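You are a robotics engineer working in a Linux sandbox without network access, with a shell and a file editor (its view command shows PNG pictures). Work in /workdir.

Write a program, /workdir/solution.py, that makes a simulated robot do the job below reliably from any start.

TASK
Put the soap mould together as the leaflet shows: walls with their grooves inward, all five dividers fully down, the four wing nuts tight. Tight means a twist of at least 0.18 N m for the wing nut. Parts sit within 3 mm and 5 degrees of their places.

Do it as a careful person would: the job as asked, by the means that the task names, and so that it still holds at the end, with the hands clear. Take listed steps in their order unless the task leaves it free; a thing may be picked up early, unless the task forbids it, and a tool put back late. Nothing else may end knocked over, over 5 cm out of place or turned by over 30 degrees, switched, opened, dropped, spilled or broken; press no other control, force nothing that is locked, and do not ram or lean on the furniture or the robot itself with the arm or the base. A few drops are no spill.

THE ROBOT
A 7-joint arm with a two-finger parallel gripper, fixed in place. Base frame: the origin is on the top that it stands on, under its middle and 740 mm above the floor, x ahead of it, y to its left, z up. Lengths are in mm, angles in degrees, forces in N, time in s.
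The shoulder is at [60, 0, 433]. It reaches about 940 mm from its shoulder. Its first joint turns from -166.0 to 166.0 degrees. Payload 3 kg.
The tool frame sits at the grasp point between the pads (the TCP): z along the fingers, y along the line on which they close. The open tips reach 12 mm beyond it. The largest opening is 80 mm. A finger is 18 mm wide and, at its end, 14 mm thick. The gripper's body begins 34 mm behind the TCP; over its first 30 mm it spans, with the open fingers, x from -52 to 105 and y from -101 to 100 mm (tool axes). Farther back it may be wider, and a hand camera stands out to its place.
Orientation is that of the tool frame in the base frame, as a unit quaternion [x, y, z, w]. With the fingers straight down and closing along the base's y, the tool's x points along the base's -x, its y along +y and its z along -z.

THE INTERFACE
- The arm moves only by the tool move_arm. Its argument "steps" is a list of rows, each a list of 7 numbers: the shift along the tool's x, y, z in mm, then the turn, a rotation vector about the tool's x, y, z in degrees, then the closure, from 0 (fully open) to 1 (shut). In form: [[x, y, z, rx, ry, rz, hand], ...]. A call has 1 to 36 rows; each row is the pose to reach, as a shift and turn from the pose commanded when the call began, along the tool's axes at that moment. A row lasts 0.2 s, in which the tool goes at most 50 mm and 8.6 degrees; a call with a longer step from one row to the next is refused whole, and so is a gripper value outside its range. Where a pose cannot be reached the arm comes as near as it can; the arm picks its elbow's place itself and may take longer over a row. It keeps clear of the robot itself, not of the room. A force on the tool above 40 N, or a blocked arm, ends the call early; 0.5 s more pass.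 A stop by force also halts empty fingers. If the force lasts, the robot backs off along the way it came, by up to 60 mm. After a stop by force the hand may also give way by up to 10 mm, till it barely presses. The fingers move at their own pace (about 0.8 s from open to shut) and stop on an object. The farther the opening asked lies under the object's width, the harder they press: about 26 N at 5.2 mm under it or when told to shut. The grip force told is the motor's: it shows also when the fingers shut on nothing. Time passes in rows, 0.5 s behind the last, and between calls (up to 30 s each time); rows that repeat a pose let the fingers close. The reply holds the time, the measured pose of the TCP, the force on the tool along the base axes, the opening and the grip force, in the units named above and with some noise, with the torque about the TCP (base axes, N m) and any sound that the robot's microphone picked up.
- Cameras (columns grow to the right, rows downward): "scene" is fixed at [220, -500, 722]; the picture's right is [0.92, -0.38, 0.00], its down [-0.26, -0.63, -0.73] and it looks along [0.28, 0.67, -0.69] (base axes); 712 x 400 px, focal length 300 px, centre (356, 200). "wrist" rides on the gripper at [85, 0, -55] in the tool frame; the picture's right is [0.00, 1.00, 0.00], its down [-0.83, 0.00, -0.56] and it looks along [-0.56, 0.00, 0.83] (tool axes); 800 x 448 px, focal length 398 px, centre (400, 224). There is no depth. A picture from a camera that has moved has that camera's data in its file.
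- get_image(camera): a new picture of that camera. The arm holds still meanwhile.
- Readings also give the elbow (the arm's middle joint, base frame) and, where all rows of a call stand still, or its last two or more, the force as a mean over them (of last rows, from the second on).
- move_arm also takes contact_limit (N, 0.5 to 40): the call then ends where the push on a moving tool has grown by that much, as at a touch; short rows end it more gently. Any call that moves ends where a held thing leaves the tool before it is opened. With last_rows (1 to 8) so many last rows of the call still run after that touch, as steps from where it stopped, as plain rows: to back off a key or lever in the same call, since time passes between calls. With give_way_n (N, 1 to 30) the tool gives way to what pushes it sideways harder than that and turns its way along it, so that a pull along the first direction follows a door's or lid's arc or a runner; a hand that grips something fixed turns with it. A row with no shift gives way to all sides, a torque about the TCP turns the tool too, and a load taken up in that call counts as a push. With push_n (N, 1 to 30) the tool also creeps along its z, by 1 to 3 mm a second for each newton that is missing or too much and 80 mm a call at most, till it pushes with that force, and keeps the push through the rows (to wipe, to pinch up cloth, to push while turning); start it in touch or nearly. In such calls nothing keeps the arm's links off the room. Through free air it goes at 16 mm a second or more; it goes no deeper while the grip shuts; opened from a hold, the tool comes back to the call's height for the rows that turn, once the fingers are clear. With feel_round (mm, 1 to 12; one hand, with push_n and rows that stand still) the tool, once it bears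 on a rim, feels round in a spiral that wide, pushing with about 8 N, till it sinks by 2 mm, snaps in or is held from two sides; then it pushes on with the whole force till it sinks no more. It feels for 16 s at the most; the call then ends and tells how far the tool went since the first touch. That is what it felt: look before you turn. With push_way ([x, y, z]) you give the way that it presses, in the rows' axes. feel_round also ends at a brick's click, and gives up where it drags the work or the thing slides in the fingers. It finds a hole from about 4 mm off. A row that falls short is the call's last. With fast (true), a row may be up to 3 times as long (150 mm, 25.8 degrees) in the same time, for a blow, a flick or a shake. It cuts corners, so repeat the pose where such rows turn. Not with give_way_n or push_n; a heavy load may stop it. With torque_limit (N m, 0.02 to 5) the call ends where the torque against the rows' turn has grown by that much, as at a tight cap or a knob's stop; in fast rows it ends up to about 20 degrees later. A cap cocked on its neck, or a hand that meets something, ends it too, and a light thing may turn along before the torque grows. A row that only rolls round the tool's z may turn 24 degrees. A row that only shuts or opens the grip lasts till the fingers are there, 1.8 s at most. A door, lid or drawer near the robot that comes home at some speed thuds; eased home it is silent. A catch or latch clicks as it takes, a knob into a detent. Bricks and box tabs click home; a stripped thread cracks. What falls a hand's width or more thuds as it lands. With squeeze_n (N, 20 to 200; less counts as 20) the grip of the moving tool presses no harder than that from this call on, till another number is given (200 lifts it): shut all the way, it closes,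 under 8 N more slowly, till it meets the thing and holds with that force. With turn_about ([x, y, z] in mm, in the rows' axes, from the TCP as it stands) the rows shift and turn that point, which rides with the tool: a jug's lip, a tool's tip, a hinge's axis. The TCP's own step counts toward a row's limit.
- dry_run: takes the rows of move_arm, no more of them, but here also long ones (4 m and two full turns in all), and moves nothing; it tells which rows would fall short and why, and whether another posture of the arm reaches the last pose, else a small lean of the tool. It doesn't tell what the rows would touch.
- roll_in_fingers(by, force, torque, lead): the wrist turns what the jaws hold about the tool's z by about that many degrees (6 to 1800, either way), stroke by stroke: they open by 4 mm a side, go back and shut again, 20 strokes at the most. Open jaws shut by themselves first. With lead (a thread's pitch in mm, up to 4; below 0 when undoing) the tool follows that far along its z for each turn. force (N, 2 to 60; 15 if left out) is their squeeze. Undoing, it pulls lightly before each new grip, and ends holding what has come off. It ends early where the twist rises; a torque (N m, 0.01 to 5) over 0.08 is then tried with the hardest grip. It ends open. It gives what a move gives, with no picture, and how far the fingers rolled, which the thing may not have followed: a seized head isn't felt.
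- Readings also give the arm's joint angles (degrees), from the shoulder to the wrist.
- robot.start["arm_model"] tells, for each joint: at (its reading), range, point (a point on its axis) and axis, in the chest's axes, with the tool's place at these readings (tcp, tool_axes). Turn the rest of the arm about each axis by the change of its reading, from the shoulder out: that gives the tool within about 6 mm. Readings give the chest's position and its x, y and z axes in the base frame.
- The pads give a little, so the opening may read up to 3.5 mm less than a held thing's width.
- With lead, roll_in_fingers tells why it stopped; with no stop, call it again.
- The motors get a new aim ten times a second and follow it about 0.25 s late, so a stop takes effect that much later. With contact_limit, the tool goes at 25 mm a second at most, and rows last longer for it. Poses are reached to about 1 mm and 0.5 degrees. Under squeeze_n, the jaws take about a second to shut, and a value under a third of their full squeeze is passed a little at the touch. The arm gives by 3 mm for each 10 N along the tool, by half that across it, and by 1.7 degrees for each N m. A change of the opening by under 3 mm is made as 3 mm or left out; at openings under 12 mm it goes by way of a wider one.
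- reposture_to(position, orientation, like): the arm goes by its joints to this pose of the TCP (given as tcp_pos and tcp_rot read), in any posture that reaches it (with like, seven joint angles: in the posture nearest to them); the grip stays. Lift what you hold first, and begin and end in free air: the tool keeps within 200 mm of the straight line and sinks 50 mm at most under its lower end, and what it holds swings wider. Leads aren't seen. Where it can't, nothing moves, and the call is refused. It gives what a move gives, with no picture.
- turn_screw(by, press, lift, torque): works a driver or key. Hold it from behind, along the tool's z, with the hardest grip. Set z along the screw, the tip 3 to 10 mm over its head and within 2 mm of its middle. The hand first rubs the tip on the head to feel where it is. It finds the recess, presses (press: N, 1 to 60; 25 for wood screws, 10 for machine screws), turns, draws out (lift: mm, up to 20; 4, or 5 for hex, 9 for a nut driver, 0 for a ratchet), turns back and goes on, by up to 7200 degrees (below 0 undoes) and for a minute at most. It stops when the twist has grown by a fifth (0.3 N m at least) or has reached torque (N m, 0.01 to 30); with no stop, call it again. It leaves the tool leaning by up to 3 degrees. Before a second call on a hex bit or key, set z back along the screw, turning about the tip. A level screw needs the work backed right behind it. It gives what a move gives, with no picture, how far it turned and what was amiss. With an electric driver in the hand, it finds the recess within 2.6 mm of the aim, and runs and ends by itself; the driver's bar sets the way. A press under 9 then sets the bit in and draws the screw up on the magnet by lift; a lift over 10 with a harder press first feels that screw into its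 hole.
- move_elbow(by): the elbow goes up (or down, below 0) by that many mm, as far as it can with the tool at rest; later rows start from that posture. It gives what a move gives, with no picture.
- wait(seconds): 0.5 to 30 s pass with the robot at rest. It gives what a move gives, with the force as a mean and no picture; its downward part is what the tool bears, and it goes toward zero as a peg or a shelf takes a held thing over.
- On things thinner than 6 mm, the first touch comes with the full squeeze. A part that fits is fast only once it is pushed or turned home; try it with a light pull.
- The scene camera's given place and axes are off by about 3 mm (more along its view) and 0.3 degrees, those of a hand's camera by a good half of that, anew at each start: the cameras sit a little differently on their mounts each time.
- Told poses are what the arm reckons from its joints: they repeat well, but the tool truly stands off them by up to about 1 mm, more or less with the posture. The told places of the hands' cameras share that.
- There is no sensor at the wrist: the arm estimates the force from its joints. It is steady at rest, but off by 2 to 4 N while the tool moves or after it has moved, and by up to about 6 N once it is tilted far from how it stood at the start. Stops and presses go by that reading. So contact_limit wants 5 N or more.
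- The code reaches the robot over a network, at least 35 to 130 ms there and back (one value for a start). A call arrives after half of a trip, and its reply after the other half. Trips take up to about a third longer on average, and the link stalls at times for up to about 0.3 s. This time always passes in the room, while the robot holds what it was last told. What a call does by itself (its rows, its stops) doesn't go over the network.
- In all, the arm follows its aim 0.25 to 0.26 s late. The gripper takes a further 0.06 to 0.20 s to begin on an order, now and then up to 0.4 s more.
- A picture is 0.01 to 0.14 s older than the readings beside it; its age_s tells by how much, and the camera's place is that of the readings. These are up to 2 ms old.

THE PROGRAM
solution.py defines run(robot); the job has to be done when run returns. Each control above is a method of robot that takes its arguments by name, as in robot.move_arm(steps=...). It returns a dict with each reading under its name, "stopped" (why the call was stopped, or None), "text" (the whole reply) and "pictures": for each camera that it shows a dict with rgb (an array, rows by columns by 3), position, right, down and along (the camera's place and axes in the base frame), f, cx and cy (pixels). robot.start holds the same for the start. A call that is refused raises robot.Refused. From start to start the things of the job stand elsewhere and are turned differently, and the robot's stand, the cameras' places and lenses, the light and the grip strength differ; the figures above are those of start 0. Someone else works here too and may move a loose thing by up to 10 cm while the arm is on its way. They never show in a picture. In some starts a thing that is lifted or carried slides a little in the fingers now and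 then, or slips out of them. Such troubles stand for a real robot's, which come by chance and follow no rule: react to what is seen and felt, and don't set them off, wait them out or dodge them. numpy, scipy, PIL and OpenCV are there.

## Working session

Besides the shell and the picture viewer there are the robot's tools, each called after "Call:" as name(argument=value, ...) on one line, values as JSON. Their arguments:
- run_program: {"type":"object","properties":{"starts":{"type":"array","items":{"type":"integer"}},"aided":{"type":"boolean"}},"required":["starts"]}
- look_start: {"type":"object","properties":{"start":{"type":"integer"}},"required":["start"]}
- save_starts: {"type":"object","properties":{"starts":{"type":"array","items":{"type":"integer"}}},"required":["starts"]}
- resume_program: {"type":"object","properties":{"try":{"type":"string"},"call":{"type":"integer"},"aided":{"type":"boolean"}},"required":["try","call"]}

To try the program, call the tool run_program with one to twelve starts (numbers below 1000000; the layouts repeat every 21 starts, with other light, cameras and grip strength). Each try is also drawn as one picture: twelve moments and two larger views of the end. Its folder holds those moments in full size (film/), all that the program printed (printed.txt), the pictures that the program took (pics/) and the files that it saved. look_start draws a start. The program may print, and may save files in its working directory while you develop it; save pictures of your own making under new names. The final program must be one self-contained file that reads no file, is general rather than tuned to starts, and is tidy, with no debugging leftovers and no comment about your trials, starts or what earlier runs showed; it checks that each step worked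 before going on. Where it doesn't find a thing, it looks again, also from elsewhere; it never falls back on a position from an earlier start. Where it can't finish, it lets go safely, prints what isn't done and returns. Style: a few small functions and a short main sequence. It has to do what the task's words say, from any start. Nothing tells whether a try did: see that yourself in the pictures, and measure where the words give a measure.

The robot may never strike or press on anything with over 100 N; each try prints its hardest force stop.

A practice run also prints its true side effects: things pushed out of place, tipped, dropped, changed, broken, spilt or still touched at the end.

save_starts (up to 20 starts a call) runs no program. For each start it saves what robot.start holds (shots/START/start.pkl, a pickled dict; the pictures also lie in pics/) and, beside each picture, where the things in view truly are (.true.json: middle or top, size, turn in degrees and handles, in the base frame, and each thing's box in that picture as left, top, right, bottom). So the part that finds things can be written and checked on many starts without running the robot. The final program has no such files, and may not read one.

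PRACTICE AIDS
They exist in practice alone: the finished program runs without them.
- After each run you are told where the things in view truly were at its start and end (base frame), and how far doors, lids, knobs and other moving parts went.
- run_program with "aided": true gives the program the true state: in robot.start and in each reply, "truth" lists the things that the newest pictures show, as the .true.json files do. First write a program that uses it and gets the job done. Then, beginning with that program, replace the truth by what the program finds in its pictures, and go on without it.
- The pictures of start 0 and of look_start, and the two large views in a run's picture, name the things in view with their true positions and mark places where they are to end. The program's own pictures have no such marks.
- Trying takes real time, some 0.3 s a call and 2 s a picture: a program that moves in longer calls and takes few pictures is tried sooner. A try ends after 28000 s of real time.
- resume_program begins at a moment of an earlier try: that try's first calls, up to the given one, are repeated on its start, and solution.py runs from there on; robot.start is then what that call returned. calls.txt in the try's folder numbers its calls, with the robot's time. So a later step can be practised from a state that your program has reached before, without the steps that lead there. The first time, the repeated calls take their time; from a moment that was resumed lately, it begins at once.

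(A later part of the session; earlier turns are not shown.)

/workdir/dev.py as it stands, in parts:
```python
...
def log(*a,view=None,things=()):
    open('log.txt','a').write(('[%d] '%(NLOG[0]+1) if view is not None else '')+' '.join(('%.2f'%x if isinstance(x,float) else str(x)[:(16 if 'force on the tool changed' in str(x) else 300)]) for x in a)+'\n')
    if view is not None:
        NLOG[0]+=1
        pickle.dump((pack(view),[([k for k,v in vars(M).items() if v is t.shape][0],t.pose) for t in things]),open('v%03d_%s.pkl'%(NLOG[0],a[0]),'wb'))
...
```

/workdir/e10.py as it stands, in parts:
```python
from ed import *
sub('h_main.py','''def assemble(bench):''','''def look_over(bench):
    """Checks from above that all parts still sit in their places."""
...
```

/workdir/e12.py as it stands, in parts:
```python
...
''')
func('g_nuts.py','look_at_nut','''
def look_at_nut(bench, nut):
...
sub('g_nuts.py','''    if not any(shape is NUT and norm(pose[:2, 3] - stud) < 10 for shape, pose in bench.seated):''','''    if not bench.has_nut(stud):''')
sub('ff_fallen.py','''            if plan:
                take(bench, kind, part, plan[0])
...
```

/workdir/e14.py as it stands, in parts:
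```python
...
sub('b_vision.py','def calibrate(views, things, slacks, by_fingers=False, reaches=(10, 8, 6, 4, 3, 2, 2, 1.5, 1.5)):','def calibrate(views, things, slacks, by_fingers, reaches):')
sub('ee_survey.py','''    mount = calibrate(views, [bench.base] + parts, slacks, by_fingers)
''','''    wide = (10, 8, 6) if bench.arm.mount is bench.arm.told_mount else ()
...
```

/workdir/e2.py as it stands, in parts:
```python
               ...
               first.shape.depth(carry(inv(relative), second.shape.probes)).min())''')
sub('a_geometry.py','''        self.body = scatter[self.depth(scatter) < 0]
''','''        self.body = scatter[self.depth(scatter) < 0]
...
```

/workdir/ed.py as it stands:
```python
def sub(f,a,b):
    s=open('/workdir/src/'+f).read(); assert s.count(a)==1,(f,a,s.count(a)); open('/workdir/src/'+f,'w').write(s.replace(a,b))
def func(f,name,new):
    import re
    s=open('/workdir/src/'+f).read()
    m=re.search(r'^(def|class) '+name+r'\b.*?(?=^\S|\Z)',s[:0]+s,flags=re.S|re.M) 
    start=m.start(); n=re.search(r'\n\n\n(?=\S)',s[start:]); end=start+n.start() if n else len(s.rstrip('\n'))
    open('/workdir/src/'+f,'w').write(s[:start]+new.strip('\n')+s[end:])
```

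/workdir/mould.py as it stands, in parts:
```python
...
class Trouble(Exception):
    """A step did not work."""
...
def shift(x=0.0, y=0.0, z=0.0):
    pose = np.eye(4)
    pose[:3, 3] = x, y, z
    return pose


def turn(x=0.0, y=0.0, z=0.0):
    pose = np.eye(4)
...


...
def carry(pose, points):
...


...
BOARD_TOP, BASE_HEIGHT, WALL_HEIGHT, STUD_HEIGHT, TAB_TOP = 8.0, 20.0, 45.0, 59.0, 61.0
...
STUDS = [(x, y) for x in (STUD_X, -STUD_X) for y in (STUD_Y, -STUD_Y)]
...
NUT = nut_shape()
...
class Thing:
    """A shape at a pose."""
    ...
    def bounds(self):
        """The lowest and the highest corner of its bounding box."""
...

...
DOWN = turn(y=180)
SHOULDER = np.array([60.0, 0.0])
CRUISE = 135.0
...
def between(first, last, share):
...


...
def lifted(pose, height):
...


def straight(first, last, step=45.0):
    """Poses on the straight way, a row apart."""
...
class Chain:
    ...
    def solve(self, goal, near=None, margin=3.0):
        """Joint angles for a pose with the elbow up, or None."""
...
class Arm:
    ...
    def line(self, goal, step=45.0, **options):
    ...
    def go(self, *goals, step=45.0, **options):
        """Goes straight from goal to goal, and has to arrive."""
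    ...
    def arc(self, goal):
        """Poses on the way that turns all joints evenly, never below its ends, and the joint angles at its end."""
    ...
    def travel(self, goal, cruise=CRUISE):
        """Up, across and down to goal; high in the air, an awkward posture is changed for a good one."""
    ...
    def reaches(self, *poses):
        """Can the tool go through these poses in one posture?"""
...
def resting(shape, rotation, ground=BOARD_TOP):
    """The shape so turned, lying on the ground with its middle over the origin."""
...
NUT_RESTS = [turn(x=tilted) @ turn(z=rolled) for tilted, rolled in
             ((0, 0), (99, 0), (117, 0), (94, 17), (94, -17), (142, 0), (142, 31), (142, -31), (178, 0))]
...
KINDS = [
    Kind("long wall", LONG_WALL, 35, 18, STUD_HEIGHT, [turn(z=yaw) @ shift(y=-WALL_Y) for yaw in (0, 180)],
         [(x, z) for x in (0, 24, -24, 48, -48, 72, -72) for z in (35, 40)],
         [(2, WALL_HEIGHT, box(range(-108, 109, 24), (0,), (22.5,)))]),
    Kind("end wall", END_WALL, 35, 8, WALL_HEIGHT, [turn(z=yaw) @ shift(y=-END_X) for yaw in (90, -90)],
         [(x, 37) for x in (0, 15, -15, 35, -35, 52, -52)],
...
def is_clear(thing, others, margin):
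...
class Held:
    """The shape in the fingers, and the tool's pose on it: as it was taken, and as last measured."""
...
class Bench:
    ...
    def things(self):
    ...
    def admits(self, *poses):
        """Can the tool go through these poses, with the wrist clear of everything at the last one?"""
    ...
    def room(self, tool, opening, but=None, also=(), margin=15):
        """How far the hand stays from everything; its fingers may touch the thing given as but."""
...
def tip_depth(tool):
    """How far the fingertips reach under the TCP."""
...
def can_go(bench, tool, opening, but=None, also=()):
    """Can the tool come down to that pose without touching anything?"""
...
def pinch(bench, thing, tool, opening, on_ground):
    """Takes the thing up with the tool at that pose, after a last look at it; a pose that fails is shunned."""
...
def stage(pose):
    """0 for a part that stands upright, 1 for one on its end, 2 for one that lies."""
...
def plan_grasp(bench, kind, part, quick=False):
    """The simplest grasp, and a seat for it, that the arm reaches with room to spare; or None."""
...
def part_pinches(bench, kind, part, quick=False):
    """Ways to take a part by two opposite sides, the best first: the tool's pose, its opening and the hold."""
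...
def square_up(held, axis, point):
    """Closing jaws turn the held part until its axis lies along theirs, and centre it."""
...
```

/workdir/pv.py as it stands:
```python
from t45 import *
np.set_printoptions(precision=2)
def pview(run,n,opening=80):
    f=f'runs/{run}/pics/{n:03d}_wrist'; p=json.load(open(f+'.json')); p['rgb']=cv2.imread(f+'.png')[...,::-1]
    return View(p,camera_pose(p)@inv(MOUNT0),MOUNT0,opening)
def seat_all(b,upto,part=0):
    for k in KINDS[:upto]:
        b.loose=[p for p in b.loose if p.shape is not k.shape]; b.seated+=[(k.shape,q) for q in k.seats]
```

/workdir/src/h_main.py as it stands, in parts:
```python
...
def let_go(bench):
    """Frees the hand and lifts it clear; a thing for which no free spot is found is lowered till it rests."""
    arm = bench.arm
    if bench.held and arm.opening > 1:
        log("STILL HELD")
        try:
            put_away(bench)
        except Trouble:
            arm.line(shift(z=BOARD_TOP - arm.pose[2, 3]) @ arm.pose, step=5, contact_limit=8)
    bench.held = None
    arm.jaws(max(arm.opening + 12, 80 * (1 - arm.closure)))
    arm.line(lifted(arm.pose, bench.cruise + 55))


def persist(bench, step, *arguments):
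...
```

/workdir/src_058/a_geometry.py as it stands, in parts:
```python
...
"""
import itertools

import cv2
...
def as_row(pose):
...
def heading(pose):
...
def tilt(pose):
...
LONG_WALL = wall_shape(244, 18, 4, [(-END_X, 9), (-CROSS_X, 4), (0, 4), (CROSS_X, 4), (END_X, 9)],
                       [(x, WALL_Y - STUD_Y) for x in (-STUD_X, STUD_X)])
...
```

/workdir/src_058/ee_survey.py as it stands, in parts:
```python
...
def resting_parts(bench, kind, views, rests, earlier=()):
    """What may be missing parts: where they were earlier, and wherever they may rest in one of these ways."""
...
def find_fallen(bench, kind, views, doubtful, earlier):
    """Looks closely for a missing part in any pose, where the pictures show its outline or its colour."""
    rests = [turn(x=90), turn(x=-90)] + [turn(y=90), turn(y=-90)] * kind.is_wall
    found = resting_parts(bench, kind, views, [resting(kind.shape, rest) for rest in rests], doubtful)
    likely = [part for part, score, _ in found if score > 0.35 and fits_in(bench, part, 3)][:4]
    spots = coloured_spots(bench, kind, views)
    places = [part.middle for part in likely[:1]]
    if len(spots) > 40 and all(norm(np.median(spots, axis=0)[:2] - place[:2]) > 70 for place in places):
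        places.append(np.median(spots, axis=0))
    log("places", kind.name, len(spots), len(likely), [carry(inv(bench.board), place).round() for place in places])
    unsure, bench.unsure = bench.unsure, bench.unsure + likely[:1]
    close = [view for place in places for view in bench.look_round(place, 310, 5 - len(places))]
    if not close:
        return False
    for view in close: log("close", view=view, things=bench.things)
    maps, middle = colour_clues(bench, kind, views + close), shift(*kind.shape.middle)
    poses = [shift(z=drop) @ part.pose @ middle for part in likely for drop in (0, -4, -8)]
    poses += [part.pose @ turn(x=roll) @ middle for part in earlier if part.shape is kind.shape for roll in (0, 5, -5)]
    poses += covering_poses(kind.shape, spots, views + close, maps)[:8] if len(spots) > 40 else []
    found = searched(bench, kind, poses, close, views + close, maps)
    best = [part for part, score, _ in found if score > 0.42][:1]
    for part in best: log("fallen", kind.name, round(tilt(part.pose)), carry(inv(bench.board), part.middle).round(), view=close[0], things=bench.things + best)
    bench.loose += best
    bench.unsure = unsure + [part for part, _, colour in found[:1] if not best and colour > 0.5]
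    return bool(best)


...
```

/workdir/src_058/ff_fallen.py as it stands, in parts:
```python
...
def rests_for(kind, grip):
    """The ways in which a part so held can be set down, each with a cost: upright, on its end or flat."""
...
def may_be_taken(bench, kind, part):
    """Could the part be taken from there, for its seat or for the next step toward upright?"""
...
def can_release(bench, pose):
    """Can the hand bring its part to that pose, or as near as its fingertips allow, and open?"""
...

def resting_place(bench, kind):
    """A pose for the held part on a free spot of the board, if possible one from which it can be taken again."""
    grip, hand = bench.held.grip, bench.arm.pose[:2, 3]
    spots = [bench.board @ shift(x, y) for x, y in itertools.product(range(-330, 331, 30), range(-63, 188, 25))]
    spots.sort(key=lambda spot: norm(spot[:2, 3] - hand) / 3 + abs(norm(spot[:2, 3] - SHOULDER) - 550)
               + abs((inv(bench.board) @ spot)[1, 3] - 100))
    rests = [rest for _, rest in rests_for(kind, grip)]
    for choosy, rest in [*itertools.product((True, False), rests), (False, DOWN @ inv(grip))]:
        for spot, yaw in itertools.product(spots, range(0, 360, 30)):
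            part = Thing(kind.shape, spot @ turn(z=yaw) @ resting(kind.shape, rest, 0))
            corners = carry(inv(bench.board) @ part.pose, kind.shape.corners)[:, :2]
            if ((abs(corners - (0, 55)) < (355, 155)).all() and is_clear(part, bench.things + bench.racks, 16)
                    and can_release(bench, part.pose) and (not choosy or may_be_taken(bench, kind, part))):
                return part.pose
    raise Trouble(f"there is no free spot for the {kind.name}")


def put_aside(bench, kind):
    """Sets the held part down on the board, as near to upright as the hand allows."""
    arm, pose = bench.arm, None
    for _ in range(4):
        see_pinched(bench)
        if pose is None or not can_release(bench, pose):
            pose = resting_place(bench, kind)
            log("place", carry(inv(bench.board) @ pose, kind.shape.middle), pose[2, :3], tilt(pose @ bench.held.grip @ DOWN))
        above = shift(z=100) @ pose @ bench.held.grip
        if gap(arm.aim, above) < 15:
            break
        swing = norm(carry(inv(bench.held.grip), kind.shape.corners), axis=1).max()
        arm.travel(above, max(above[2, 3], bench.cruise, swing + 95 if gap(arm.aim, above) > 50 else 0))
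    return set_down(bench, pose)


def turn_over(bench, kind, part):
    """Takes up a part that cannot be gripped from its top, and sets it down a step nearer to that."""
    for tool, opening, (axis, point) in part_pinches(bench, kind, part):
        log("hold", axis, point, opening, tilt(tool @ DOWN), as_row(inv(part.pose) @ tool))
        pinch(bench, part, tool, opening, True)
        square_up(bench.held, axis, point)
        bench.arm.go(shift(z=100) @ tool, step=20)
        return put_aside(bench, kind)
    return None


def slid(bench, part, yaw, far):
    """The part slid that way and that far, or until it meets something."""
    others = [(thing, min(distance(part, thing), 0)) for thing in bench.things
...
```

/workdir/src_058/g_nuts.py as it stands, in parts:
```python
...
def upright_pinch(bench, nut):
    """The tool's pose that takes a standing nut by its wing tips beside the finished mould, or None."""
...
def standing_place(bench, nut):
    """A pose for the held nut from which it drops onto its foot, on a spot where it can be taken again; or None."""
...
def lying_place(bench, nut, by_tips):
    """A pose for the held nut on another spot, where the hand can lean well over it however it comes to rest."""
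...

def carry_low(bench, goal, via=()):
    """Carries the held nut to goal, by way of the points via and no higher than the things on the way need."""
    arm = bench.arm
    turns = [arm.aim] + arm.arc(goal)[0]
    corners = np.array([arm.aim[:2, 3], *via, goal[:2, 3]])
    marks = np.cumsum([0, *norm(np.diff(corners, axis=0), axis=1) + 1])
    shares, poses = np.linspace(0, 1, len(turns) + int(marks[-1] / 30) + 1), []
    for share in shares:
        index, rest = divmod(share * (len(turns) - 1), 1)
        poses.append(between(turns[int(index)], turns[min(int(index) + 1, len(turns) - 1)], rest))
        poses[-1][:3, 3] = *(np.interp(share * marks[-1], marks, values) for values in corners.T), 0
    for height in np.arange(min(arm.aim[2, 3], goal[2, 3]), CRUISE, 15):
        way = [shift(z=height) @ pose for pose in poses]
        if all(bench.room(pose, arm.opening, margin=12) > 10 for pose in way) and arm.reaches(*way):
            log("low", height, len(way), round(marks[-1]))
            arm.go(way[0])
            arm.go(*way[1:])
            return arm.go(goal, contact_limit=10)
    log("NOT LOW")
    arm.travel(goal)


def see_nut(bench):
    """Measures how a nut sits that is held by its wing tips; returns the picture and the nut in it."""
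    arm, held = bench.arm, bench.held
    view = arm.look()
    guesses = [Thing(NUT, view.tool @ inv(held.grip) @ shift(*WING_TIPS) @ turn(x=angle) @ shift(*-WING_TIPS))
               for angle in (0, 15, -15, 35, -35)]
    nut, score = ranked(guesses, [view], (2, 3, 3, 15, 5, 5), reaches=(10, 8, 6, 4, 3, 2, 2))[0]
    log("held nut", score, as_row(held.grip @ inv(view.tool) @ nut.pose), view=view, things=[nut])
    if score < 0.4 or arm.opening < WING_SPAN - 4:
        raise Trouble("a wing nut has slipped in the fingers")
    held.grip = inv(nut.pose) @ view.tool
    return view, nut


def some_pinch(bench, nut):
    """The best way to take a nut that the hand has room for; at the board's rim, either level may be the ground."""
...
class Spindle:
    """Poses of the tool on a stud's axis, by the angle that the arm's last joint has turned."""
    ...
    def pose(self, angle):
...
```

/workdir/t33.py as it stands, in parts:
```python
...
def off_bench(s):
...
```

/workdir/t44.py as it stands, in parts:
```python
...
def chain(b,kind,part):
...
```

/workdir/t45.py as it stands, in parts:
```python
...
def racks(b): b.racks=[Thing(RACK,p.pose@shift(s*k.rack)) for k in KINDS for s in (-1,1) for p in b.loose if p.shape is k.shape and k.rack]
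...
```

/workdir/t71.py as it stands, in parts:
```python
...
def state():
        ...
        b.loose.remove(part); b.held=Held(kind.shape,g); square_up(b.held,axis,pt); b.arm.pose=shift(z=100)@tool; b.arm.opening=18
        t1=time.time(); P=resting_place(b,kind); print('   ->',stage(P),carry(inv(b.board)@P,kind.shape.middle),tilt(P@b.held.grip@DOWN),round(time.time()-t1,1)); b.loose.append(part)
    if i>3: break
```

Call:
resume_program(try="058_start111", call=246)

```text
start 111: the program ran to its end; ended at 480 s after 1 calls; force stops 0; side effects: mould side0 is still touched; picture: runs/062_start111/film.png
truly, at the start (base frame, mm): long wall middle [909.0, -41.0, 31.0], turned -73.0 degrees; end wall middle [295.0, -87.0, 31.0], turned 180.0 degrees; long wall middle [820.0, -25.0, 31.0], turned -90.0 degrees; end wall middle [295.0, -135.0, 31.0], turned 180.0 degrees; long divider middle [768.0, -25.0, 39.0], turned -90.0 degrees; long divider middle [723.0, -25.0, 39.0], turned -90.0 degrees; cross divider middle [295.0, -39.0, 39.0], turned 180.0 degrees; cross divider middle [295.0, 6.0, 39.0], turned -180.0 degrees; cross divider middle [295.0, 51.0, 39.0], turned -180.0 degrees; wing nut middle [518.0, 176.0, 6.0], turned 178.0 degrees; wing nut middle [651.0, 134.0, 14.0], turned -56.0 degrees; wing nut middle [428.0, 126.0, 13.0], turned -48.0 degrees; wing nut middle [528.0, 66.0, 13.0], turned 36.0 degrees; soap mould board middle [550.0, 0.0, 10.0], turned -180.0 degrees; mould base middle [550.0, -55.0, 48.0], turned 180.0 degrees; leaflet middle [591.0, -343.0, 133.0], turned 165.0 degrees
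truly, at the end (base frame, mm): long wall middle [903.0, -43.0, 32.0], turned -73.0 degrees; end wall middle [295.0, -87.0, 31.0], turned 180.0 degrees; long wall middle [551.0, -127.0, 51.0], turned 0.0 degrees; end wall middle [295.0, -135.0, 31.0], turned 180.0 degrees; long divider middle [768.0, -25.0, 39.0], turned -90.0 degrees; long divider middle [723.0, -25.0, 39.0], turned -90.0 degrees; cross divider middle [295.0, -39.0, 39.0], turned 180.0 degrees; cross divider middle [295.0, 6.0, 39.0], turned 180.0 degrees; cross divider middle [295.0, 51.0, 39.0], turned 180.0 degrees; wing nut middle [650.0, 102.0, 17.0], turned -2.0 degrees; wing nut middle [428.0, 129.0, 17.0], turned -30.0 degrees; wing nut middle [746.0, 126.0, 17.0], turned 59.0 degrees; mould base middle [550.0, -55.0, 48.0], turned -180.0 degrees; soap mould board middle [550.0, 0.0, 10.0], turned 180.0 degrees; leaflet middle [591.0, -343.0, 133.0], turned 165.0 degrees
time: 479.5
tcp_pos: [891.5, -22.4, 48.8]
tcp_rot: [0.595, 0.79, 0.081, 0.123]
ft_force: [-0.6, -0.4, 1.0]
mean force: [-1.19, 0.29, 1.36]
torque: [-0.02, -0.12, -0.17]
opening: 18.1
grip_force: 43.8
joint angles: [0.4, 91.1, -5.7, 29.5, 6.3, 42.6, 71.3]
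elbow: [374.1, -6.2, 345.0]
joints allow a turn about the tool's z of: [50.0, -290.0]
chest position: [-0.0, -0.1, 432.8]
chest axes: [[1.0, 0.0, 0.0], [0.0, 1.0, 0.0], [0.0, 0.0, 1.0]]
```

Call:
resume_program(try="058_start111", call=247)

```text
start 111: the program ran to its end; ended at 482 s after 1 calls; force stops 0; side effects: mould side0 is still touched; picture: runs/063_start111/film.png
truly, at the start (base frame, mm): long wall middle [909.0, -41.0, 31.0], turned -73.0 degrees; end wall middle [295.0, -87.0, 31.0], turned 180.0 degrees; long wall middle [820.0, -25.0, 31.0], turned -90.0 degrees; end wall middle [295.0, -135.0, 31.0], turned 180.0 degrees; long divider middle [768.0, -25.0, 39.0], turned -90.0 degrees; long divider middle [723.0, -25.0, 39.0], turned -90.0 degrees; cross divider middle [295.0, -39.0, 39.0], turned 180.0 degrees; cross divider middle [295.0, 6.0, 39.0], turned -180.0 degrees; cross divider middle [295.0, 51.0, 39.0], turned -180.0 degrees; wing nut middle [518.0, 176.0, 6.0], turned 178.0 degrees; wing nut middle [651.0, 134.0, 14.0], turned -56.0 degrees; wing nut middle [428.0, 126.0, 13.0], turned -48.0 degrees; wing nut middle [528.0, 66.0, 13.0], turned 36.0 degrees; soap mould board middle [550.0, 0.0, 10.0], turned -180.0 degrees; mould base middle [550.0, -55.0, 48.0], turned 180.0 degrees; leaflet middle [591.0, -343.0, 133.0], turned 165.0 degrees
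truly, at the end (base frame, mm): long wall middle [903.0, -43.0, 141.0], turned -73.0 degrees; end wall middle [295.0, -87.0, 31.0], turned 180.0 degrees; long wall middle [551.0, -127.0, 51.0], turned 0.0 degrees; end wall middle [295.0, -135.0, 31.0], turned 180.0 degrees; long divider middle [768.0, -25.0, 39.0], turned -90.0 degrees; long divider middle [723.0, -25.0, 39.0], turned -90.0 degrees; cross divider middle [295.0, -39.0, 39.0], turned 180.0 degrees; cross divider middle [295.0, 6.0, 39.0], turned 180.0 degrees; cross divider middle [295.0, 51.0, 39.0], turned 180.0 degrees; wing nut middle [650.0, 102.0, 17.0], turned -2.0 degrees; wing nut middle [428.0, 129.0, 17.0], turned -30.0 degrees; wing nut middle [746.0, 126.0, 17.0], turned 59.0 degrees; mould base middle [550.0, -55.0, 48.0], turned -180.0 degrees; soap mould board middle [550.0, 0.0, 10.0], turned 180.0 degrees; leaflet middle [591.0, -343.0, 133.0], turned 165.0 degrees
time: 481.7
tcp_pos: [891.4, -22.7, 158.1]
tcp_rot: [0.595, 0.79, 0.081, 0.123]
ft_force: [0.1, 0.6, -1.4]
torque: [0.03, 0.07, -0.08]
opening: 18.1
grip_force: 44.4
joint angles: [2.1, 67.6, -6.2, 56.8, 7.1, 39.1, 69.7]
elbow: [383.1, 2.9, 477.9]
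joints allow a turn about the tool's z of: [60.0, -300.0]
chest position: [-0.0, -0.1, 432.8]
chest axes: [[1.0, 0.0, -0.0001], [0.0, 1.0, 0.0], [0.0001, 0.0, 1.0]]
```

```bash
cd /workdir && cp final_058.py solution.py
```

```text
(no output)
```

```bash
cd /workdir && diff -r src src_058 && python - <<'E'
from ed import *
func('g_nuts.py','carry_low','''
def inward(bench, pose):
    """The pose drawn back from the table's edge: the higher it is, the farther a nut that slips there may bounce."""
    excess = carry(inv(bench.board), pose[:3, 3])[1] - max(220 - pose[2, 3], 125)
    return shift(*-max(excess, 0) * bench.board[:2, 1]) @ pose


def carry_low(bench, goal, via=()):
    """Carries the held nut to goal, by way of the points via and no higher than the things on the way need."""
    arm = bench.arm
    turns = [arm.aim] + arm.arc(goal)[0]
    corners = np.array([arm.aim[:2, 3], *via, goal[:2, 3]])
    marks = np.cumsum([0, *norm(np.diff(corners, axis=0), axis=1) + 1])
    shares, poses = np.linspace(0, 1, len(turns) + int(marks[-1] / 30) + 1), []
    for share in shares:
        index, rest = divmod(share * (len(turns) - 1), 1)
        poses.append(between(turns[int(index)], turns[min(int(index) + 1, len(turns) - 1)], rest))
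        poses[-1][:3, 3] = *(np.interp(share * marks[-1], marks, values) for values in corners.T), 0
    for height in np.arange(min(arm.aim[2, 3], goal[2, 3]), CRUISE + 15, 15):
        first, *inner, last = [shift(z=height) @ pose for pose in poses]
        inner = [inward(bench, pose) for pose in (first, *inner, last)]
        way = [first, *straight(first, inner[0], 25), *inner[1:], *straight(inner[-1], last, 25)]
        if all(bench.room(pose, arm.opening, margin=12) > 10 for pose in way) and arm.reaches(*way):
            log("low", height, len(way), round(marks[-1]))
            arm.go(way[0])
            arm.go(*way[1:])
            return arm.go(goal, contact_limit=10)
    log("NOT LOW")
    arm.travel(goal)
''')
sub('ee_survey.py','''    rests = [turn(x=90), turn(x=-90)] + [turn(y=90), turn(y=-90)] * kind.is_wall
    found = resting_parts(bench, kind, views, [resting(kind.shape, rest) for rest in rests], doubtful)
''','''    rests = [resting(kind.shape, turn(x=angle)) for angle in (90, -90)]
    if kind.is_wall:  # it may also stand on its end, or lie on the base
        rests += [shift(z=BASE_HEIGHT) @ rest for rest in rests] + [resting(kind.shape, turn(y=angle)) for angle in (90, -90)]
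    found = resting_parts(bench, kind, views, rests, doubtful)
''')
func('ff_fallen.py','resting_place','''
def resting_place(bench, kind):
    """A pose for the held part on a free spot of the board or the base, if possible one from which it can be taken again."""
    grip, hand = bench.held.grip, bench.arm.pose[:2, 3]
    spots = [bench.board @ shift(x, y) for x, y in itertools.product(range(-330, 331, 30), range(-63, 188, 25))]
    spots.sort(key=lambda spot: norm(spot[:2, 3] - hand) / 3 + abs(norm(spot[:2, 3] - SHOULDER) - 550)
               + abs((inv(bench.board) @ spot)[1, 3] - 100))
    spots += [bench.base.pose @ shift(y=y) for y in (0, 15, -15)] * kind.is_wall
    rests = [rest for _, rest in rests_for(kind, grip)]
    for choosy, rest in [*itertools.product((True, False), rests), (False, DOWN @ inv(grip))]:
        for spot, yaw in itertools.product(spots, range(0, 360, 30)):
            part = Thing(kind.shape, spot @ turn(z=yaw) @ resting(kind.shape, rest, 0))
            corners = carry(inv(bench.board) @ part.pose, kind.shape.corners)[:, :2]
            off_base = Thing(kind.shape, shift(z=spot[2, 3] - bench.board[2, 3]) @ part.pose)
            if ((abs(corners - (0, 55)) < (355, 155)).all() and is_clear(part, bench.things[1:] + bench.racks, 16)
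                    and is_clear(off_base, [bench.base], 16) and can_release(bench, part.pose)
                    and (not choosy or may_be_taken(bench, kind, part))):
                return part.pose
    raise Trouble(f"there is no free spot for the {kind.name}")
''')
sub('h_main.py','''            arm.line(shift(z=BOARD_TOP - arm.pose[2, 3]) @ arm.pose, step=5, contact_limit=8)
    bench.held = None
''','''            arm.line(shift(z=BOARD_TOP - arm.pose[2, 3]) @ arm.pose, step=5, contact_limit=8)
    if bench.held and bench.held.shape is not NUT:  # it may still stand under the hand, even on its end
        part = Thing(bench.held.shape, arm.pose @ inv(bench.held.grip))
        bench.unsure.append(Thing(part.shape, shift(z=BOARD_TOP - part.bounds[0][2]) @ part.pose))
    bench.held = None
''')
E
python t71.py; python t72.py; grep -n "class R" -A8 t33.py t*.py | head -30
```

```text
1 (-48, 0, 40) 30.0 tilt 45.00078219624864 grip [-55.65  -0.05  41.98   0.   134.86   0.  ] [(45, 0), (115, 1)] 0.1
   -> 1 [ 60. 137. 122.] 44.86115284778109 1.2
1 (-48, 0, 35) 30.0 tilt 50.00065634190945 grip [-55.41  -0.06  37.98   0.   139.86   0.  ] [(40, 0), (120, 1)] 1.4
   -> 1 [ 60. 137. 122.] 49.8611528477811 1.2
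1 (-48, 0, 40) 30.0 tilt 50.00065634190945 grip [-55.41  -0.06  42.98   0.   139.86   0.  ] [(40, 0), (120, 1)] 2.6
   -> 1 [ 60. 137. 122.] 49.8611528477811 1.2
1 (-48, 0, 35) 30.0 tilt 55.00054770161522 grip [-55.06  -0.06  38.48   0.   144.86   0.  ] [(35, 0), (125, 1)] 3.8
1 (-48, 0, 40) 30.0 tilt 55.00054770161522 grip [-55.06  -0.06  43.48   0.   144.86   0.  ] [(35, 0), (125, 1)] 3.8
[ 0.85 -1.   -1.8   0.15 -0.07  0.23]
places long wall 202 4 [array([-63.,  71.,  29.]), array([ 30., 126.,  24.])]
fits [(0.67, 0.97, 89, -62.0, 71.0, 30.0), (0.67, 0.97, 89, -62.0, 71.0, 30.0), (0.67, 0.97, 89, -62.0, 71.0, 30.0), (0.67, 0.96, 91, -63.0, 71.0, 30.0)]
True 43.82433533668518
[487.53  16.39  37.6 ] [[-0.84  0.01  0.54]
 [-0.54 -0.01 -0.84]
 [-0.   -1.    0.02]] 28.0
(2, array([-36. ,   0. ,  22.5])) 57.0 35.01151306299085 [(125, 1), (175, 2)] 0.16648030281066895
(2, array([-60. ,   0. ,  22.5])) 57.0 35.01151306299085 [(125, 1), (175, 2)] 0.1861259937286377
(2, array([-84. ,   0. ,  22.5])) 57.0 35.01151306299085 [(125, 1), (175, 2)] 0.2245008945465088
(2, array([-84. ,   0. ,  22.5])) 57.0 35.0115130629908 [(125, 1), (175, 2)] 0.23987388610839844
0.2409350872039795
t33.py:3:class R:
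t33.py-4-    def __init__(s,n): s.start=pickle.load(open(f'/workdir/shots/{n}/start.pkl','rb'))
t33.py-5-def off_bench(s):
t33.py-6-    V,S,B,T=saved(s%21); a=Arm(R(s%21)); b=Bench(a); b.base=Thing(BASE,B); b.board=B@shift(z=-20); b.loose=true_things([t for t in T if t.get('tilt',0)<30])
t33.py-7-    b.leaflet=[Thing(LEAFLET,b.board@shift(0,-148,-8)@turn(x=29.5))]
t33.py-8-    return b
t33.py-9-if __name__=='__main__':
t33.py-10-  for s in (22,29):
t33.py-11-    b=off_bench(s); f=sorted(glob.glob(f'runs/035_start{s}/v*nut.pkl'))[-1]; v,ts=load(f); nut=ts[0]; b.loose.append(nut)
--
t33.py:3:class R:
t33.py-4-    def __init__(s,n): s.start=pickle.load(open(f'/workdir/shots/{n}/start.pkl','rb'))
t33.py-5-def off_bench(s):
t33.py-6-    V,S,B,T=saved(s%21); a=Arm(R(s%21)); b=Bench(a); b.base=Thing(BASE,B); b.board=B@shift(z=-20); b.loose=true_things([t for t in T if t.get('tilt',0)<30])
t33.py-7-    b.leaflet=[Thing(LEAFLET,b.board@shift(0,-148,-8)@turn(x=29.5))]
t33.py-8-    return b
t33.py-9-if __name__=='__main__':
t33.py-10-  for s in (22,29):
t33.py-11-    b=off_bench(s); f=sorted(glob.glob(f'runs/035_start{s}/v*nut.pkl'))[-1]; v,ts=load(f); nut=ts[0]; b.loose.append(nut)
```

```bash
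cd /workdir && cat > t74.py <<'E'
from t71 import *
b,part=state(); kind=KINDS[0]
for i,(tool,o,(axis,pt)) in enumerate(part_pinches(b,kind,part)):
    if i not in (0,1,6): continue
    g=inv(part.pose)@tool
    b.loose.remove(part); b.held=Held(kind.shape,g); square_up(b.held,axis,pt); b.arm.pose=shift(z=100)@tool; b.arm.opening=18
    for y in (0,15,30):
      for yaw in (0,180,30,150,210,330):
        p=Thing(kind.shape,b.base.pose@shift(y=y)@turn(z=yaw)@resting(kind.shape,turn(),0))
        t=p.pose@b.held.grip
        print(i,y,yaw,'clear',is_clear(p,b.things[1:]+b.racks,16),is_clear(Thing(p.shape,shift(z=20)@p.pose),[b.base],16),'room',round(b.room(t,34),1),'reach',b.arm.reaches(shift(z=115)@t,t),'admits',b.admits(shift(z=115)@t,t),can_release(b,p.pose),may_be_taken(b,kind,p))
    b.loose.append(part)
    if i==6: break
E
python t74.py
```

```text
0 0 0 clear True True room 2.5 reach False admits False False True
0 0 180 clear True True room -13.1 reach True admits True False True
0 0 30 clear False False room -7.0 reach False admits False False True
0 0 150 clear False False room -7.0 reach True admits True False True
0 0 210 clear False False room -7.0 reach True admits True False True
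0 0 330 clear False False room -7.0 reach False admits False False True
0 15 0 clear True True room 2.5 reach False admits False False True
0 15 180 clear True True room -13.8 reach True admits True False True
0 15 30 clear False False room -2.7 reach False admits False False True
0 15 150 clear False False room -2.7 reach True admits True False True
0 15 210 clear False False room -1.6 reach True admits True False True
0 15 330 clear False False room -1.6 reach False admits False False True
0 30 0 clear True True room 2.5 reach False admits False False True
0 30 180 clear True True room -11.1 reach True admits True False True
0 30 30 clear True False room -1.5 reach False admits False False True
0 30 150 clear True False room -1.5 reach True admits True False True
0 30 210 clear True False room -2.4 reach True admits True False True
0 30 330 clear True False room 3.7 reach False admits False False True
1 0 0 clear True True room 3.5 reach False admits False False True
1 0 180 clear True True room -13.7 reach True admits True False True
1 0 30 clear False False room -6.0 reach False admits False False True
1 0 150 clear False False room -6.0 reach True admits True False True
1 0 210 clear False False room -6.0 reach True admits True False True
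1 0 330 clear False False room -6.0 reach False admits False False True
1 15 0 clear True True room 3.5 reach False admits False False True
1 15 180 clear True True room -13.7 reach True admits True False True
1 15 30 clear False False room -2.7 reach False admits False False True
1 15 150 clear False False room -2.7 reach True admits True False True
1 15 210 clear False False room -1.2 reach True admits True False True
1 15 330 clear False False room -1.2 reach False admits False False True
1 30 0 clear True True room 3.5 reach False admits False False True
1 30 180 clear True True room -11.1 reach True admits True False True
1 30 30 clear True False room -1.5 reach False admits False False True
1 30 150 clear True False room -1.5 reach True admits True False True
1 30 210 clear True False room 0.6 reach True admits True False True
1 30 330 clear True False room 3.6 reach False admits False False True
6 0 0 clear True True room 9.0 reach False admits False False True
6 0 180 clear True True room 1.1 reach True admits True False True
6 0 30 clear False False room -3.2 reach False admits False False True
6 0 150 clear False False room -3.2 reach True admits True False True
6 0 210 clear False False room 3.3 reach True admits True True True
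6 0 330 clear False False room 3.8 reach False admits False False True
6 15 0 clear True True room 9.0 reach False admits False False True
6 15 180 clear True True room 1.1 reach True admits True False True
6 15 30 clear False False room -2.2 reach False admits False False True
6 15 150 clear False False room -2.2 reach True admits True False True
6 15 210 clear False False room 7.6 reach True admits True True True
6 15 330 clear False False room 7.6 reach False admits False False True
6 30 0 clear True True room 9.0 reach False admits False False True
6 30 180 clear True True room 1.0 reach True admits True False True
6 30 30 clear True False room -1.5 reach False admits False False True
6 30 150 clear True False room -1.5 reach True admits True False True
6 30 210 clear True False room 10.1 reach True admits True True True
6 30 330 clear True False room 10.1 reach False admits False False True
```

```bash
cd /workdir && head -20 src/a_geometry.py && python - <<'E'
from ed import *
func('ff_fallen.py','can_release','''
def can_release(bench, pose, width):
    """Can the hand bring its part to that pose, or as near as its fingertips allow, and open?"""
    tool = pose @ bench.held.grip
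    return can_go(bench, lifted(tool, BOARD_TOP + tip_depth(tool)), min(width + 16, 80))
''')
func('ff_fallen.py','resting_place','''
def free_places(bench, kind, rests, width):
    """The held part resting in these ways on free spots of the board or the base, the handiest first."""
    hand = bench.arm.pose[:2, 3]
    spots = [bench.board @ shift(x, y) for x, y in itertools.product(range(-330, 331, 30), range(-63, 188, 25))]
    spots.sort(key=lambda spot: norm(spot[:2, 3] - hand) / 3 + abs(norm(spot[:2, 3] - SHOULDER) - 550)
               + abs((inv(bench.board) @ spot)[1, 3] - 100))
    spots += [bench.base.pose @ shift(x, y) for x in (0, 30, -30) for y in (0, 25, -25)] * kind.is_wall
    for rest, margin, spot, yaw in itertools.product(rests, (16, 8), spots, range(0, 360, 30)):
        part = Thing(kind.shape, spot @ turn(z=yaw) @ resting(kind.shape, rest, 0))
        corners = carry(inv(bench.board) @ part.pose, kind.shape.corners)[:, :2]
        off_base = Thing(kind.shape, shift(z=spot[2, 3] - bench.board[2, 3]) @ part.pose)
        if ((abs(corners - (0, 55)) < (355, 155)).all() and is_clear(part, bench.things[1:] + bench.racks, margin)
                and is_clear(off_base, [bench.base], margin) and can_release(bench, part.pose, width)):
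            yield part


def resting_place(bench, kind):
    """A pose for the held part on a free spot, if possible one from which it can be taken again."""
    grip, width = bench.held.grip, bench.arm.opening
    rests = [rest for _, rest in rests_for(kind, grip)]
    handy = (part for part in free_places(bench, kind, rests, width) if may_be_taken(bench, kind, part))
    for part in itertools.chain(handy, free_places(bench, kind, rests + [DOWN @ inv(grip)], width)):
        return part.pose
    raise Trouble(f"there is no free spot for the {kind.name}")


def leads_on(bench, kind, part, tool, opening):
    """Is there a spot where the part, so taken, can be set down nearer to upright and be taken again?"""
    later = copy.copy(bench)
    later.loose, later.held = [thing for thing in bench.loose if thing is not part], Held(kind.shape, inv(part.pose) @ tool)
    rests = [rest for _, rest in rests_for(kind, later.held.grip) if stage(rest) < max(stage(part.pose), 1)]
    return any(may_be_taken(later, kind, place) for place in free_places(later, kind, rests, opening - 12))
''')
sub('ff_fallen.py','not can_release(bench, pose):','not can_release(bench, pose, arm.opening):')
func('ff_fallen.py','turn_over','''
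def turn_over(bench, kind, part):
    """Takes up a part that cannot be gripped from its top, and sets it down a step nearer to that."""
    pinches = list(itertools.islice(part_pinches(bench, kind, part), 30))
    helpful = (way for way in pinches if leads_on(bench, kind, part, *way[:2]))
    for tool, opening, (axis, point) in itertools.chain(helpful, pinches):
        log("hold", axis, point, opening, tilt(tool @ DOWN), as_row(inv(part.pose) @ tool))
        pinch(bench, part, tool, opening, True)
        square_up(bench.held, axis, point)
        bench.arm.go(shift(z=100) @ tool, step=20)
        return put_aside(bench, kind)
    return None
''')
sub('a_geometry.py','import itertools\n','import copy\nimport itertools\n')
E
cat > t75.py <<'E'
from t71 import *
def step(b,kind,part,look=True):
    pin=list(itertools.islice(part_pinches(b,kind,part),30))
    if not pin: return None,'no pinch'
    i=next((i for i,w in enumerate(pin) if leads_on(b,kind,part,*w[:2])),-1) if look else 0
    tool,o,(axis,pt)=pin[max(i,0)]
    b.loose.remove(part); b.held=Held(kind.shape,inv(part.pose)@tool); square_up(b.held,axis,pt); b.arm.pose=shift(z=100)@tool; b.arm.opening=kind.thickness if axis==1 else 45
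    P=resting_place(b,kind); t=P@b.held.grip; b.held=None; new=Thing(kind.shape,P); b.loose.append(new)
    return new,'[%d/%d pick %d -> s%d %s yaw %d lean %d]'%(i,len(pin),tilt(tool@DOWN),stage(P),carry(inv(b.board),new.middle).round(),heading(t)-heading(b.board),tilt(t@DOWN))
if __name__=='__main__':
    b,part=state(); t0=time.time(); print(step(b,KINDS[0],part)[1],time.time()-t0)
    rng=np.random.default_rng(int(sys.argv[1]))
    for s in range(int(sys.argv[1]),21,2):
        b=off_bench(s); racks(b); kind=KINDS[0]
        b.loose=[p for p in b.loose if p.shape is not LONG_WALL]; b.seated=[(LONG_WALL,kind.seats[0])]
        while len(b.nuts)<4:
            n=Thing(NUT,b.board@shift(rng.choice(range(-225,226,25)),rng.choice([135,150,165,180]))@turn(z=rng.uniform(0,180)))
            if is_clear(n,b.things+b.racks,28): b.loose.append(n)
        part=Thing(LONG_WALL,b.board@shift(rng.uniform(285,310),35)@turn(z=90+rng.uniform(-8,8))@resting(LONG_WALL,turn(x=rng.choice([-90,90])),0)); b.loose.append(part)
        t0=time.time(); out=[]
        for k in range(4):
            part,txt=step(b,kind,part); out.append(txt)
            if part is None or (stage(part.pose)==0 and plan_grasp(b,kind,part)): break
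        print(s,b.board[:2,3].round(),sorted(round(carry(inv(b.board),n.middle)[0]) for n in b.nuts),*out,round(time.time()-t0),flush=True)
E
python -c "import dev"; (OMP_NUM_THREADS=1 timeout 560 python t75.py 0 > o0.txt 2>&1 &  OMP_NUM_THREADS=1 timeout 560 python t75.py 1 > o1.txt 2>&1; wait); cat o0.txt o1.txt
```

```text
"""Puts the soap mould together: long walls, end walls, long dividers, cross dividers, wing nuts.

Lengths are in mm and angles in degrees; poses are 4 x 4 matrices in the robot's base frame.
Every part is found and measured by fitting the edges of its model to the hand camera's pictures.
"""
import itertools

import cv2
import numpy as np
from numpy.linalg import inv, norm
from scipy import fft, ndimage
from scipy.spatial import ConvexHull
from scipy.spatial.transform import Rotation


class Trouble(Exception):
    """A step did not work."""


# ---------------------------------------------------------------- poses
[0/30 pick 45 -> s0 [-27.  -0.  43.] yaw 0 lean 45] 3.2440366744995117
0 [ 500. -105.] [-150, -100, 0, 75] [0/30 pick 29 -> s1 [120. 137. 122.] yaw -59 lean 60] [0/30 pick 44 -> s0 [270.  62.  22.] yaw -90 lean 45] 3
2 [ 500. -105.] [-225, -150, -50, 25] [0/30 pick 44 -> s1 [120. 137. 122.] yaw -119 lean 45] [0/30 pick 44 -> s0 [270.  62.  22.] yaw -90 lean 45] 3
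4 [499. 279.] [-125, -50, 25, 100] [-1/6 pick 9 -> s2 [270.  62.   9.] yaw -90 lean 4] [0/30 pick 35 -> s1 [ 60. 187. 122.] yaw -179 lean 55] [0/30 pick 44 -> s0 [-30.   0.  42.] yaw 0 lean 45] 13
6 [550. -55.] [-200, -125, -75, 125] [0/30 pick 44 -> s1 [ 60. 137. 122.] yaw -29 lean 45] [0/30 pick 44 -> s0 [-30.   0.  42.] yaw 0 lean 45] 5
8 [500. 195.] [-225, -150, 0, 200] [0/30 pick 39 -> s1 [-30. 137. 122.] yaw 59 lean 50] [0/30 pick 44 -> s0 [270.  62.  22.] yaw -90 lean 45] 4
10 [500. 195.] [-125, 0, 125, 175] [0/30 pick 34 -> s1 [ 60. 137. 122.] yaw 0 lean 55] [0/30 pick 44 -> s0 [-60. 187.  22.] yaw 0 lean 45] 4
12 [550. 145.] [-175, -100, 0, 50] [-1/8 pick 9 -> s2 [210. 187.   9.] yaw -179 lean 4] [0/30 pick 39 -> s1 [-60. 137. 122.] yaw 0 lean 50] [0/30 pick 44 -> s0 [270.  62.  22.] yaw -90 lean 45] 7
14 [550. 145.] [-175, -125, 25, 175] [0/23 pick 34 -> s1 [  0. 137. 122.] yaw -90 lean 55] [0/30 pick 44 -> s0 [270.  62.  22.] yaw -90 lean 45] 4
16 [ 527. -180.] [-225, -100, 0, 75] [0/30 pick 34 -> s1 [-30. 137. 122.] yaw 29 lean 55] [0/30 pick 44 -> s0 [270.  62.  22.] yaw -90 lean 45] 5
18 [550. 245.] [-100, 0, 150, 225] [0/14 pick 34 -> s1 [-120.  137.  122.] yaw 59 lean 55] [0/30 pick 44 -> s0 [-30.   0.  42.] yaw 0 lean 45] 5
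20 [550. 145.] [-200, -100, 100, 175] [0/30 pick 34 -> s1 [  0. 137. 122.] yaw 0 lean 55] [0/30 pick 44 -> s0 [270.  62.  22.] yaw -90 lean 45] 5
[0/30 pick 45 -> s0 [-27.  -0.  43.] yaw 0 lean 45] 3.238412380218506
1 [ 527. -180.] [-125, -25, 75, 175] [0/30 pick 34 -> s1 [ 30. 137. 122.] yaw -90 lean 55] [0/30 pick 44 -> s0 [270.  62.  22.] yaw -90 lean 45] 5
3 [ 492. -215.] [-175, -100, -25, 100] [0/30 pick 34 -> s1 [ 30. 137. 122.] yaw 0 lean 55] [0/30 pick 44 -> s0 [270.  62.  22.] yaw -90 lean 45] 6
5 [550. -55.] [-75, 50, 100, 225] [0/20 pick 35 -> s1 [  0. 137. 122.] yaw -119 lean 55] [0/30 pick 44 -> s0 [-150.  187.   22.] yaw 0 lean 45] 5
7 [550. 195.] [-150, -100, 125, 175] [0/7 pick 35 -> s1 [-60. 137. 122.] yaw 0 lean 55] [0/30 pick 44 -> s0 [270.  37.  22.] yaw -90 lean 45] 5
9 [500. 195.] [-75, -25, 25, 175] [0/30 pick 35 -> s1 [ 60. 137. 122.] yaw -30 lean 54] [0/30 pick 44 -> s0 [270.  62.  22.] yaw -90 lean 45] 4
11 [500. 195.] [-225, -125, -75, -25] [0/30 pick 39 -> s1 [ 30. 137. 122.] yaw 0 lean 50] [0/30 pick 44 -> s0 [270.  62.  22.] yaw -90 lean 45] 5
13 [500. 195.] [-150, -75, 125, 200] [0/30 pick 39 -> s1 [  0. 137. 122.] yaw 0 lean 50] [0/30 pick 44 -> s0 [270.  62.  22.] yaw -90 lean 45] 5
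15 [ 279. -428.] [-200, -100, 50, 100] [0/30 pick 44 -> s1 [150. 162. 122.] yaw -30 lean 45] [0/30 pick 44 -> s0 [-30.  -0.  42.] yaw 0 lean 45] 7
17 [550. 145.] [-200, 50, 100, 150] [-1/8 pick 8 -> s2 [30. 25. 29.] yaw 0 lean 0] [0/30 pick 35 -> s1 [-30. 137. 122.] yaw -90 lean 55] [0/30 pick 44 -> s0 [270.  62.  22.] yaw -90 lean 45] 10
/workdir/mould.py:1549: RuntimeWarning: invalid value encountered in arcsin
  yaw, slope = np.degrees([np.arctan2(-across[0], across[1]), np.arcsin(across[2])])
19 [550. -55.] [-100, 0, 50, 225] [-1/12 pick 12 -> s2 [30. 25. 29.] yaw 0 lean 10] [0/30 pick 35 -> s1 [ 90. 137. 122.] yaw -30 lean 55] [0/30 pick 44 -> s0 [-30.   0.  42.] yaw 0 lean 44] 12
```

```bash
cd /workdir && python - <<'E'
from ed import *
sub('ff_fallen.py','np.arcsin(across[2])])','np.arcsin(across[2].clip(-1, 1))])')
E
cat > t76.py <<'E'
from pv import *
import re
old=open('src_058/g_nuts.py').read(); old=old[old.index('def carry_low'):old.index('def see_nut')].replace('def carry_low','def carry_old'); exec(old,vars(M))
def trial(b,f,goal,via=()):
    a=b.arm; rows=[]; a0=a.aim
    def go(*g,**k):
        for q in g: rows.extend(straight(rows[-1] if rows else a0,q))
    a.go=go; flag=[]; a.travel=lambda g:(flag.append(1),go(lifted(a0,135),*a.arc(lifted(g,135))[0],g))
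    f(b,goal,via)
    P=np.array([carry(inv(b.board),(r@inv(b.held.grip))[:3,3]) for r in rows]); h=P[:,2].clip(3)
    return [bool(flag),h.max(),len(rows),np.exp(-(260-P[:,1])/h*2.5).sum()]
rng=np.random.default_rng(int(sys.argv[1])); A=[];B=[];C=[];D=[]
for s in range(int(sys.argv[1]),21,2):
  for rep in range(2):
    b=off_bench(s); racks(b)
    while len(b.nuts)<4:
        n=Thing(NUT,b.board@shift(rng.uniform(-130,130),rng.uniform(115,208))@turn(z=rng.uniform(0,360))@resting(NUT,NUT_RESTS[rng.integers(1,3)],0))
        if is_clear(n,b.things+b.racks,15): b.loose.append(n)
    for nut in sorted(b.nuts,key=lambda n:-carry(inv(b.board),n.middle)[1]):
        tool=some_pinch(b,nut)
        if tool is None: continue
        b.loose.remove(nut); b.held=Held(NUT,inv(nut.pose)@tool); a=b.arm; a.aim=a.pose=shift(z=20)@tool; a.opening=30; a.joints=a.chain.solve(a.aim)
        pose=standing_place(b,nut); pose=lying_place(b,nut,True) if pose is None else pose
        g=shift(z=20)@pose@b.held.grip
        A.append(trial(b,M.carry_old,g)); B.append(trial(b,M.carry_low,g))
        b.loose.append(Thing(NUT,shift(*pose[:2,3],8)@turn(z=heading(pose))))
    seat_all(b,4)
    for stud in (STUDS[0],STUDS[3],STUDS[1],STUDS[2]):
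        place=carry(b.base.pose,(*stud,0)); nuts=[n for n in b.nuts if upright_pinch(b,n) is not None]
        if not nuts: break
        nut=min(nuts,key=lambda n:norm(n.middle-place)); tool=upright_pinch(b,nut)
        b.loose.remove(nut); b.held=held=Held(NUT,inv(nut.pose)@tool); a=b.arm; a.aim=a.pose=shift(z=20)@tool; a.joints=a.chain.solve(a.aim)
        sp=Spindle(b,stud); seat=shift(*stud)@turn(z=heading(sp.pose(sp.angle)@inv(held.grip))-heading(b.base.pose))
        beside=b.base.pose@shift(0.45*stud[0],0,STUD_HEIGHT+8)@seat@held.grip
        corner=carry(b.base.pose,(1.45*stud[0],carry(inv(b.base.pose),a.pose[:3,3])[1],0))
        if a.reaches(beside): C.append(trial(b,M.carry_old,beside,[corner[:2]])); D.append(trial(b,M.carry_low,beside,[corner[:2]]))
for n,X in zip(('stand old','stand new','stud old','stud new'),(A,B,C,D)): print(n,len(X),np.mean(X,0).round(3).tolist(),np.max(X,0).round(2).tolist())
E
python -c "import dev"; (OMP_NUM_THREADS=1 timeout 560 python t76.py 0 > o0.txt 2>&1 &  OMP_NUM_THREADS=1 timeout 560 python t76.py 1 > o1.txt 2>&1; wait); cat o0.txt o1.txt
```

```text
stand old 88 [0.034, 58.61, 29.489, 0.88] [1.0, 120.37, 58.0, 16.39]
stand new 88 [0.08, 65.32, 32.477, 0.731] [1.0, 131.86, 65.0, 16.39]
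stud old 64 [0.062, 88.531, 35.297, 0.502] [1.0, 111.5, 53.0, 2.51]
stud new 64 [0.062, 88.531, 37.844, 0.24] [1.0, 111.5, 57.0, 0.76]
Traceback (most recent call last):
  File "/workdir/t76.py", line 25, in <module>
    A.append(trial(b,M.carry_old,g)); B.append(trial(b,M.carry_low,g))
             ~~~~~^^^^^^^^^^^^^^^^^
  File "/workdir/t76.py", line 9, in trial
    f(b,goal,via)
    ~^^^^^^^^^^^^
  File "<string>", line 4, in carry_old
  File "/workdir/mould.py", line 568, in arc
    ends, poses = [self.chain.forward(joints)[0] for joints in (first, last)], [self.aim]
                   ~~~~~~~~~~~~~~~~~~^^^^^^^^
  File "/workdir/mould.py", line 482, in forward
    turns = Rotation.from_rotvec(self.axes * (joints - self.known)[:, None], degrees=True).as_matrix()
                                              ~~~~~~~^~~~~~~~~~~~
TypeError: unsupported operand type(s) for -: 'NoneType' and 'float'
```

```bash
cd /workdir && python - <<'E'
from ed import *
func('g_nuts.py','inward','''
def drawn_in(bench, poses, height, share):
    """The way through the poses at that height: the higher, the farther it keeps from the table's edge."""
    way, lane = [shift(z=height) @ pose for pose in poses], max(220 - height, 125)
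    excess = (carry(inv(bench.board), [pose[:3, 3] for pose in way])[:, 1] - lane).clip(0)
    inner = [shift(*-share * far * bench.board[:2, 1]) @ pose for pose, far in zip(way, excess)]
    return [way[0], *straight(way[0], inner[0], 25), *inner[1:], *straight(inner[-1], way[-1], 25)]


def fall_risk(bench, way):
    """Grows with the chance that a nut which slips on this way bounces off the table."""
    _, outward, heights = carry(inv(bench.board), [pose[:3, 3] for pose in way]).T
    return np.exp(2.5 * (outward - 260) / heights).sum()
''')
s=open('src/g_nuts.py').read()
a=s.index('    for height in np.arange(min(arm.aim[2, 3], goal[2, 3]), CRUISE + 15, 15):'); b=s.index('        if all(bench.room(pose, arm.opening, margin=12)')
s=s[:a]+'''    heights = np.arange(min(arm.aim[2, 3], goal[2, 3]), CRUISE + 15, 15)
    ways = [drawn_in(bench, poses, height, share) for height in heights for share in (1, 0.5, 0)]
    for way in sorted(ways, key=lambda way: fall_risk(bench, way)):
'''+s[b:]
s=s.replace('log("low", height, len(way), round(marks[-1]))','log("low", way[0][2, 3], len(way), round(marks[-1]), fall_risk(bench, way))')
open('src/g_nuts.py','w').write(s)
E
sed -n 43,46p solution.py; sed -i 's/a.joints=a.chain.solve(a.aim)/a.joints=J(a)/g; s/^def trial/def J(a):\n    j=a.chain.solve(a.aim); return a.chain.solve(a.aim,a.chain.solve(shift(z=95)@a.aim)) if j is None else j\ndef trial/' t76.py
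python -c "import dev"; (OMP_NUM_THREADS=1 timeout 560 python t76.py 0 > o0.txt 2>&1 &  OMP_NUM_THREADS=1 timeout 560 python t76.py 1 > o1.txt 2>&1; wait); cat o0.txt o1.txt
```

```text
def carry(pose, points):
    return np.asarray(points, float) @ pose[:3, :3].T + pose[:3, 3]


stand old 88 [0.034, 58.61, 29.489, 0.88] [1.0, 120.37, 58.0, 16.39]
stand new 88 [0.034, 59.973, 32.33, 0.586] [1.0, 120.37, 60.0, 16.39]
stud old 64 [0.062, 88.531, 35.297, 0.502] [1.0, 111.5, 53.0, 2.51]
stud new 64 [0.062, 88.531, 37.844, 0.24] [1.0, 111.5, 57.0, 0.76]
Traceback (most recent call last):
  File "/workdir/t76.py", line 27, in <module>
    A.append(trial(b,M.carry_old,g)); B.append(trial(b,M.carry_low,g))
             ~~~~~^^^^^^^^^^^^^^^^^
  File "/workdir/t76.py", line 11, in trial
    f(b,goal,via)
    ~^^^^^^^^^^^^
  File "<string>", line 4, in carry_old
  File "/workdir/mould.py", line 568, in arc
    ends, poses = [self.chain.forward(joints)[0] for joints in (first, last)], [self.aim]
                   ~~~~~~~~~~~~~~~~~~^^^^^^^^
  File "/workdir/mould.py", line 482, in forward
    turns = Rotation.from_rotvec(self.axes * (joints - self.known)[:, None], degrees=True).as_matrix()
                                              ~~~~~~~^~~~~~~~~~~~
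TypeError: unsupported operand type(s) for -: 'NoneType' and 'float'
```

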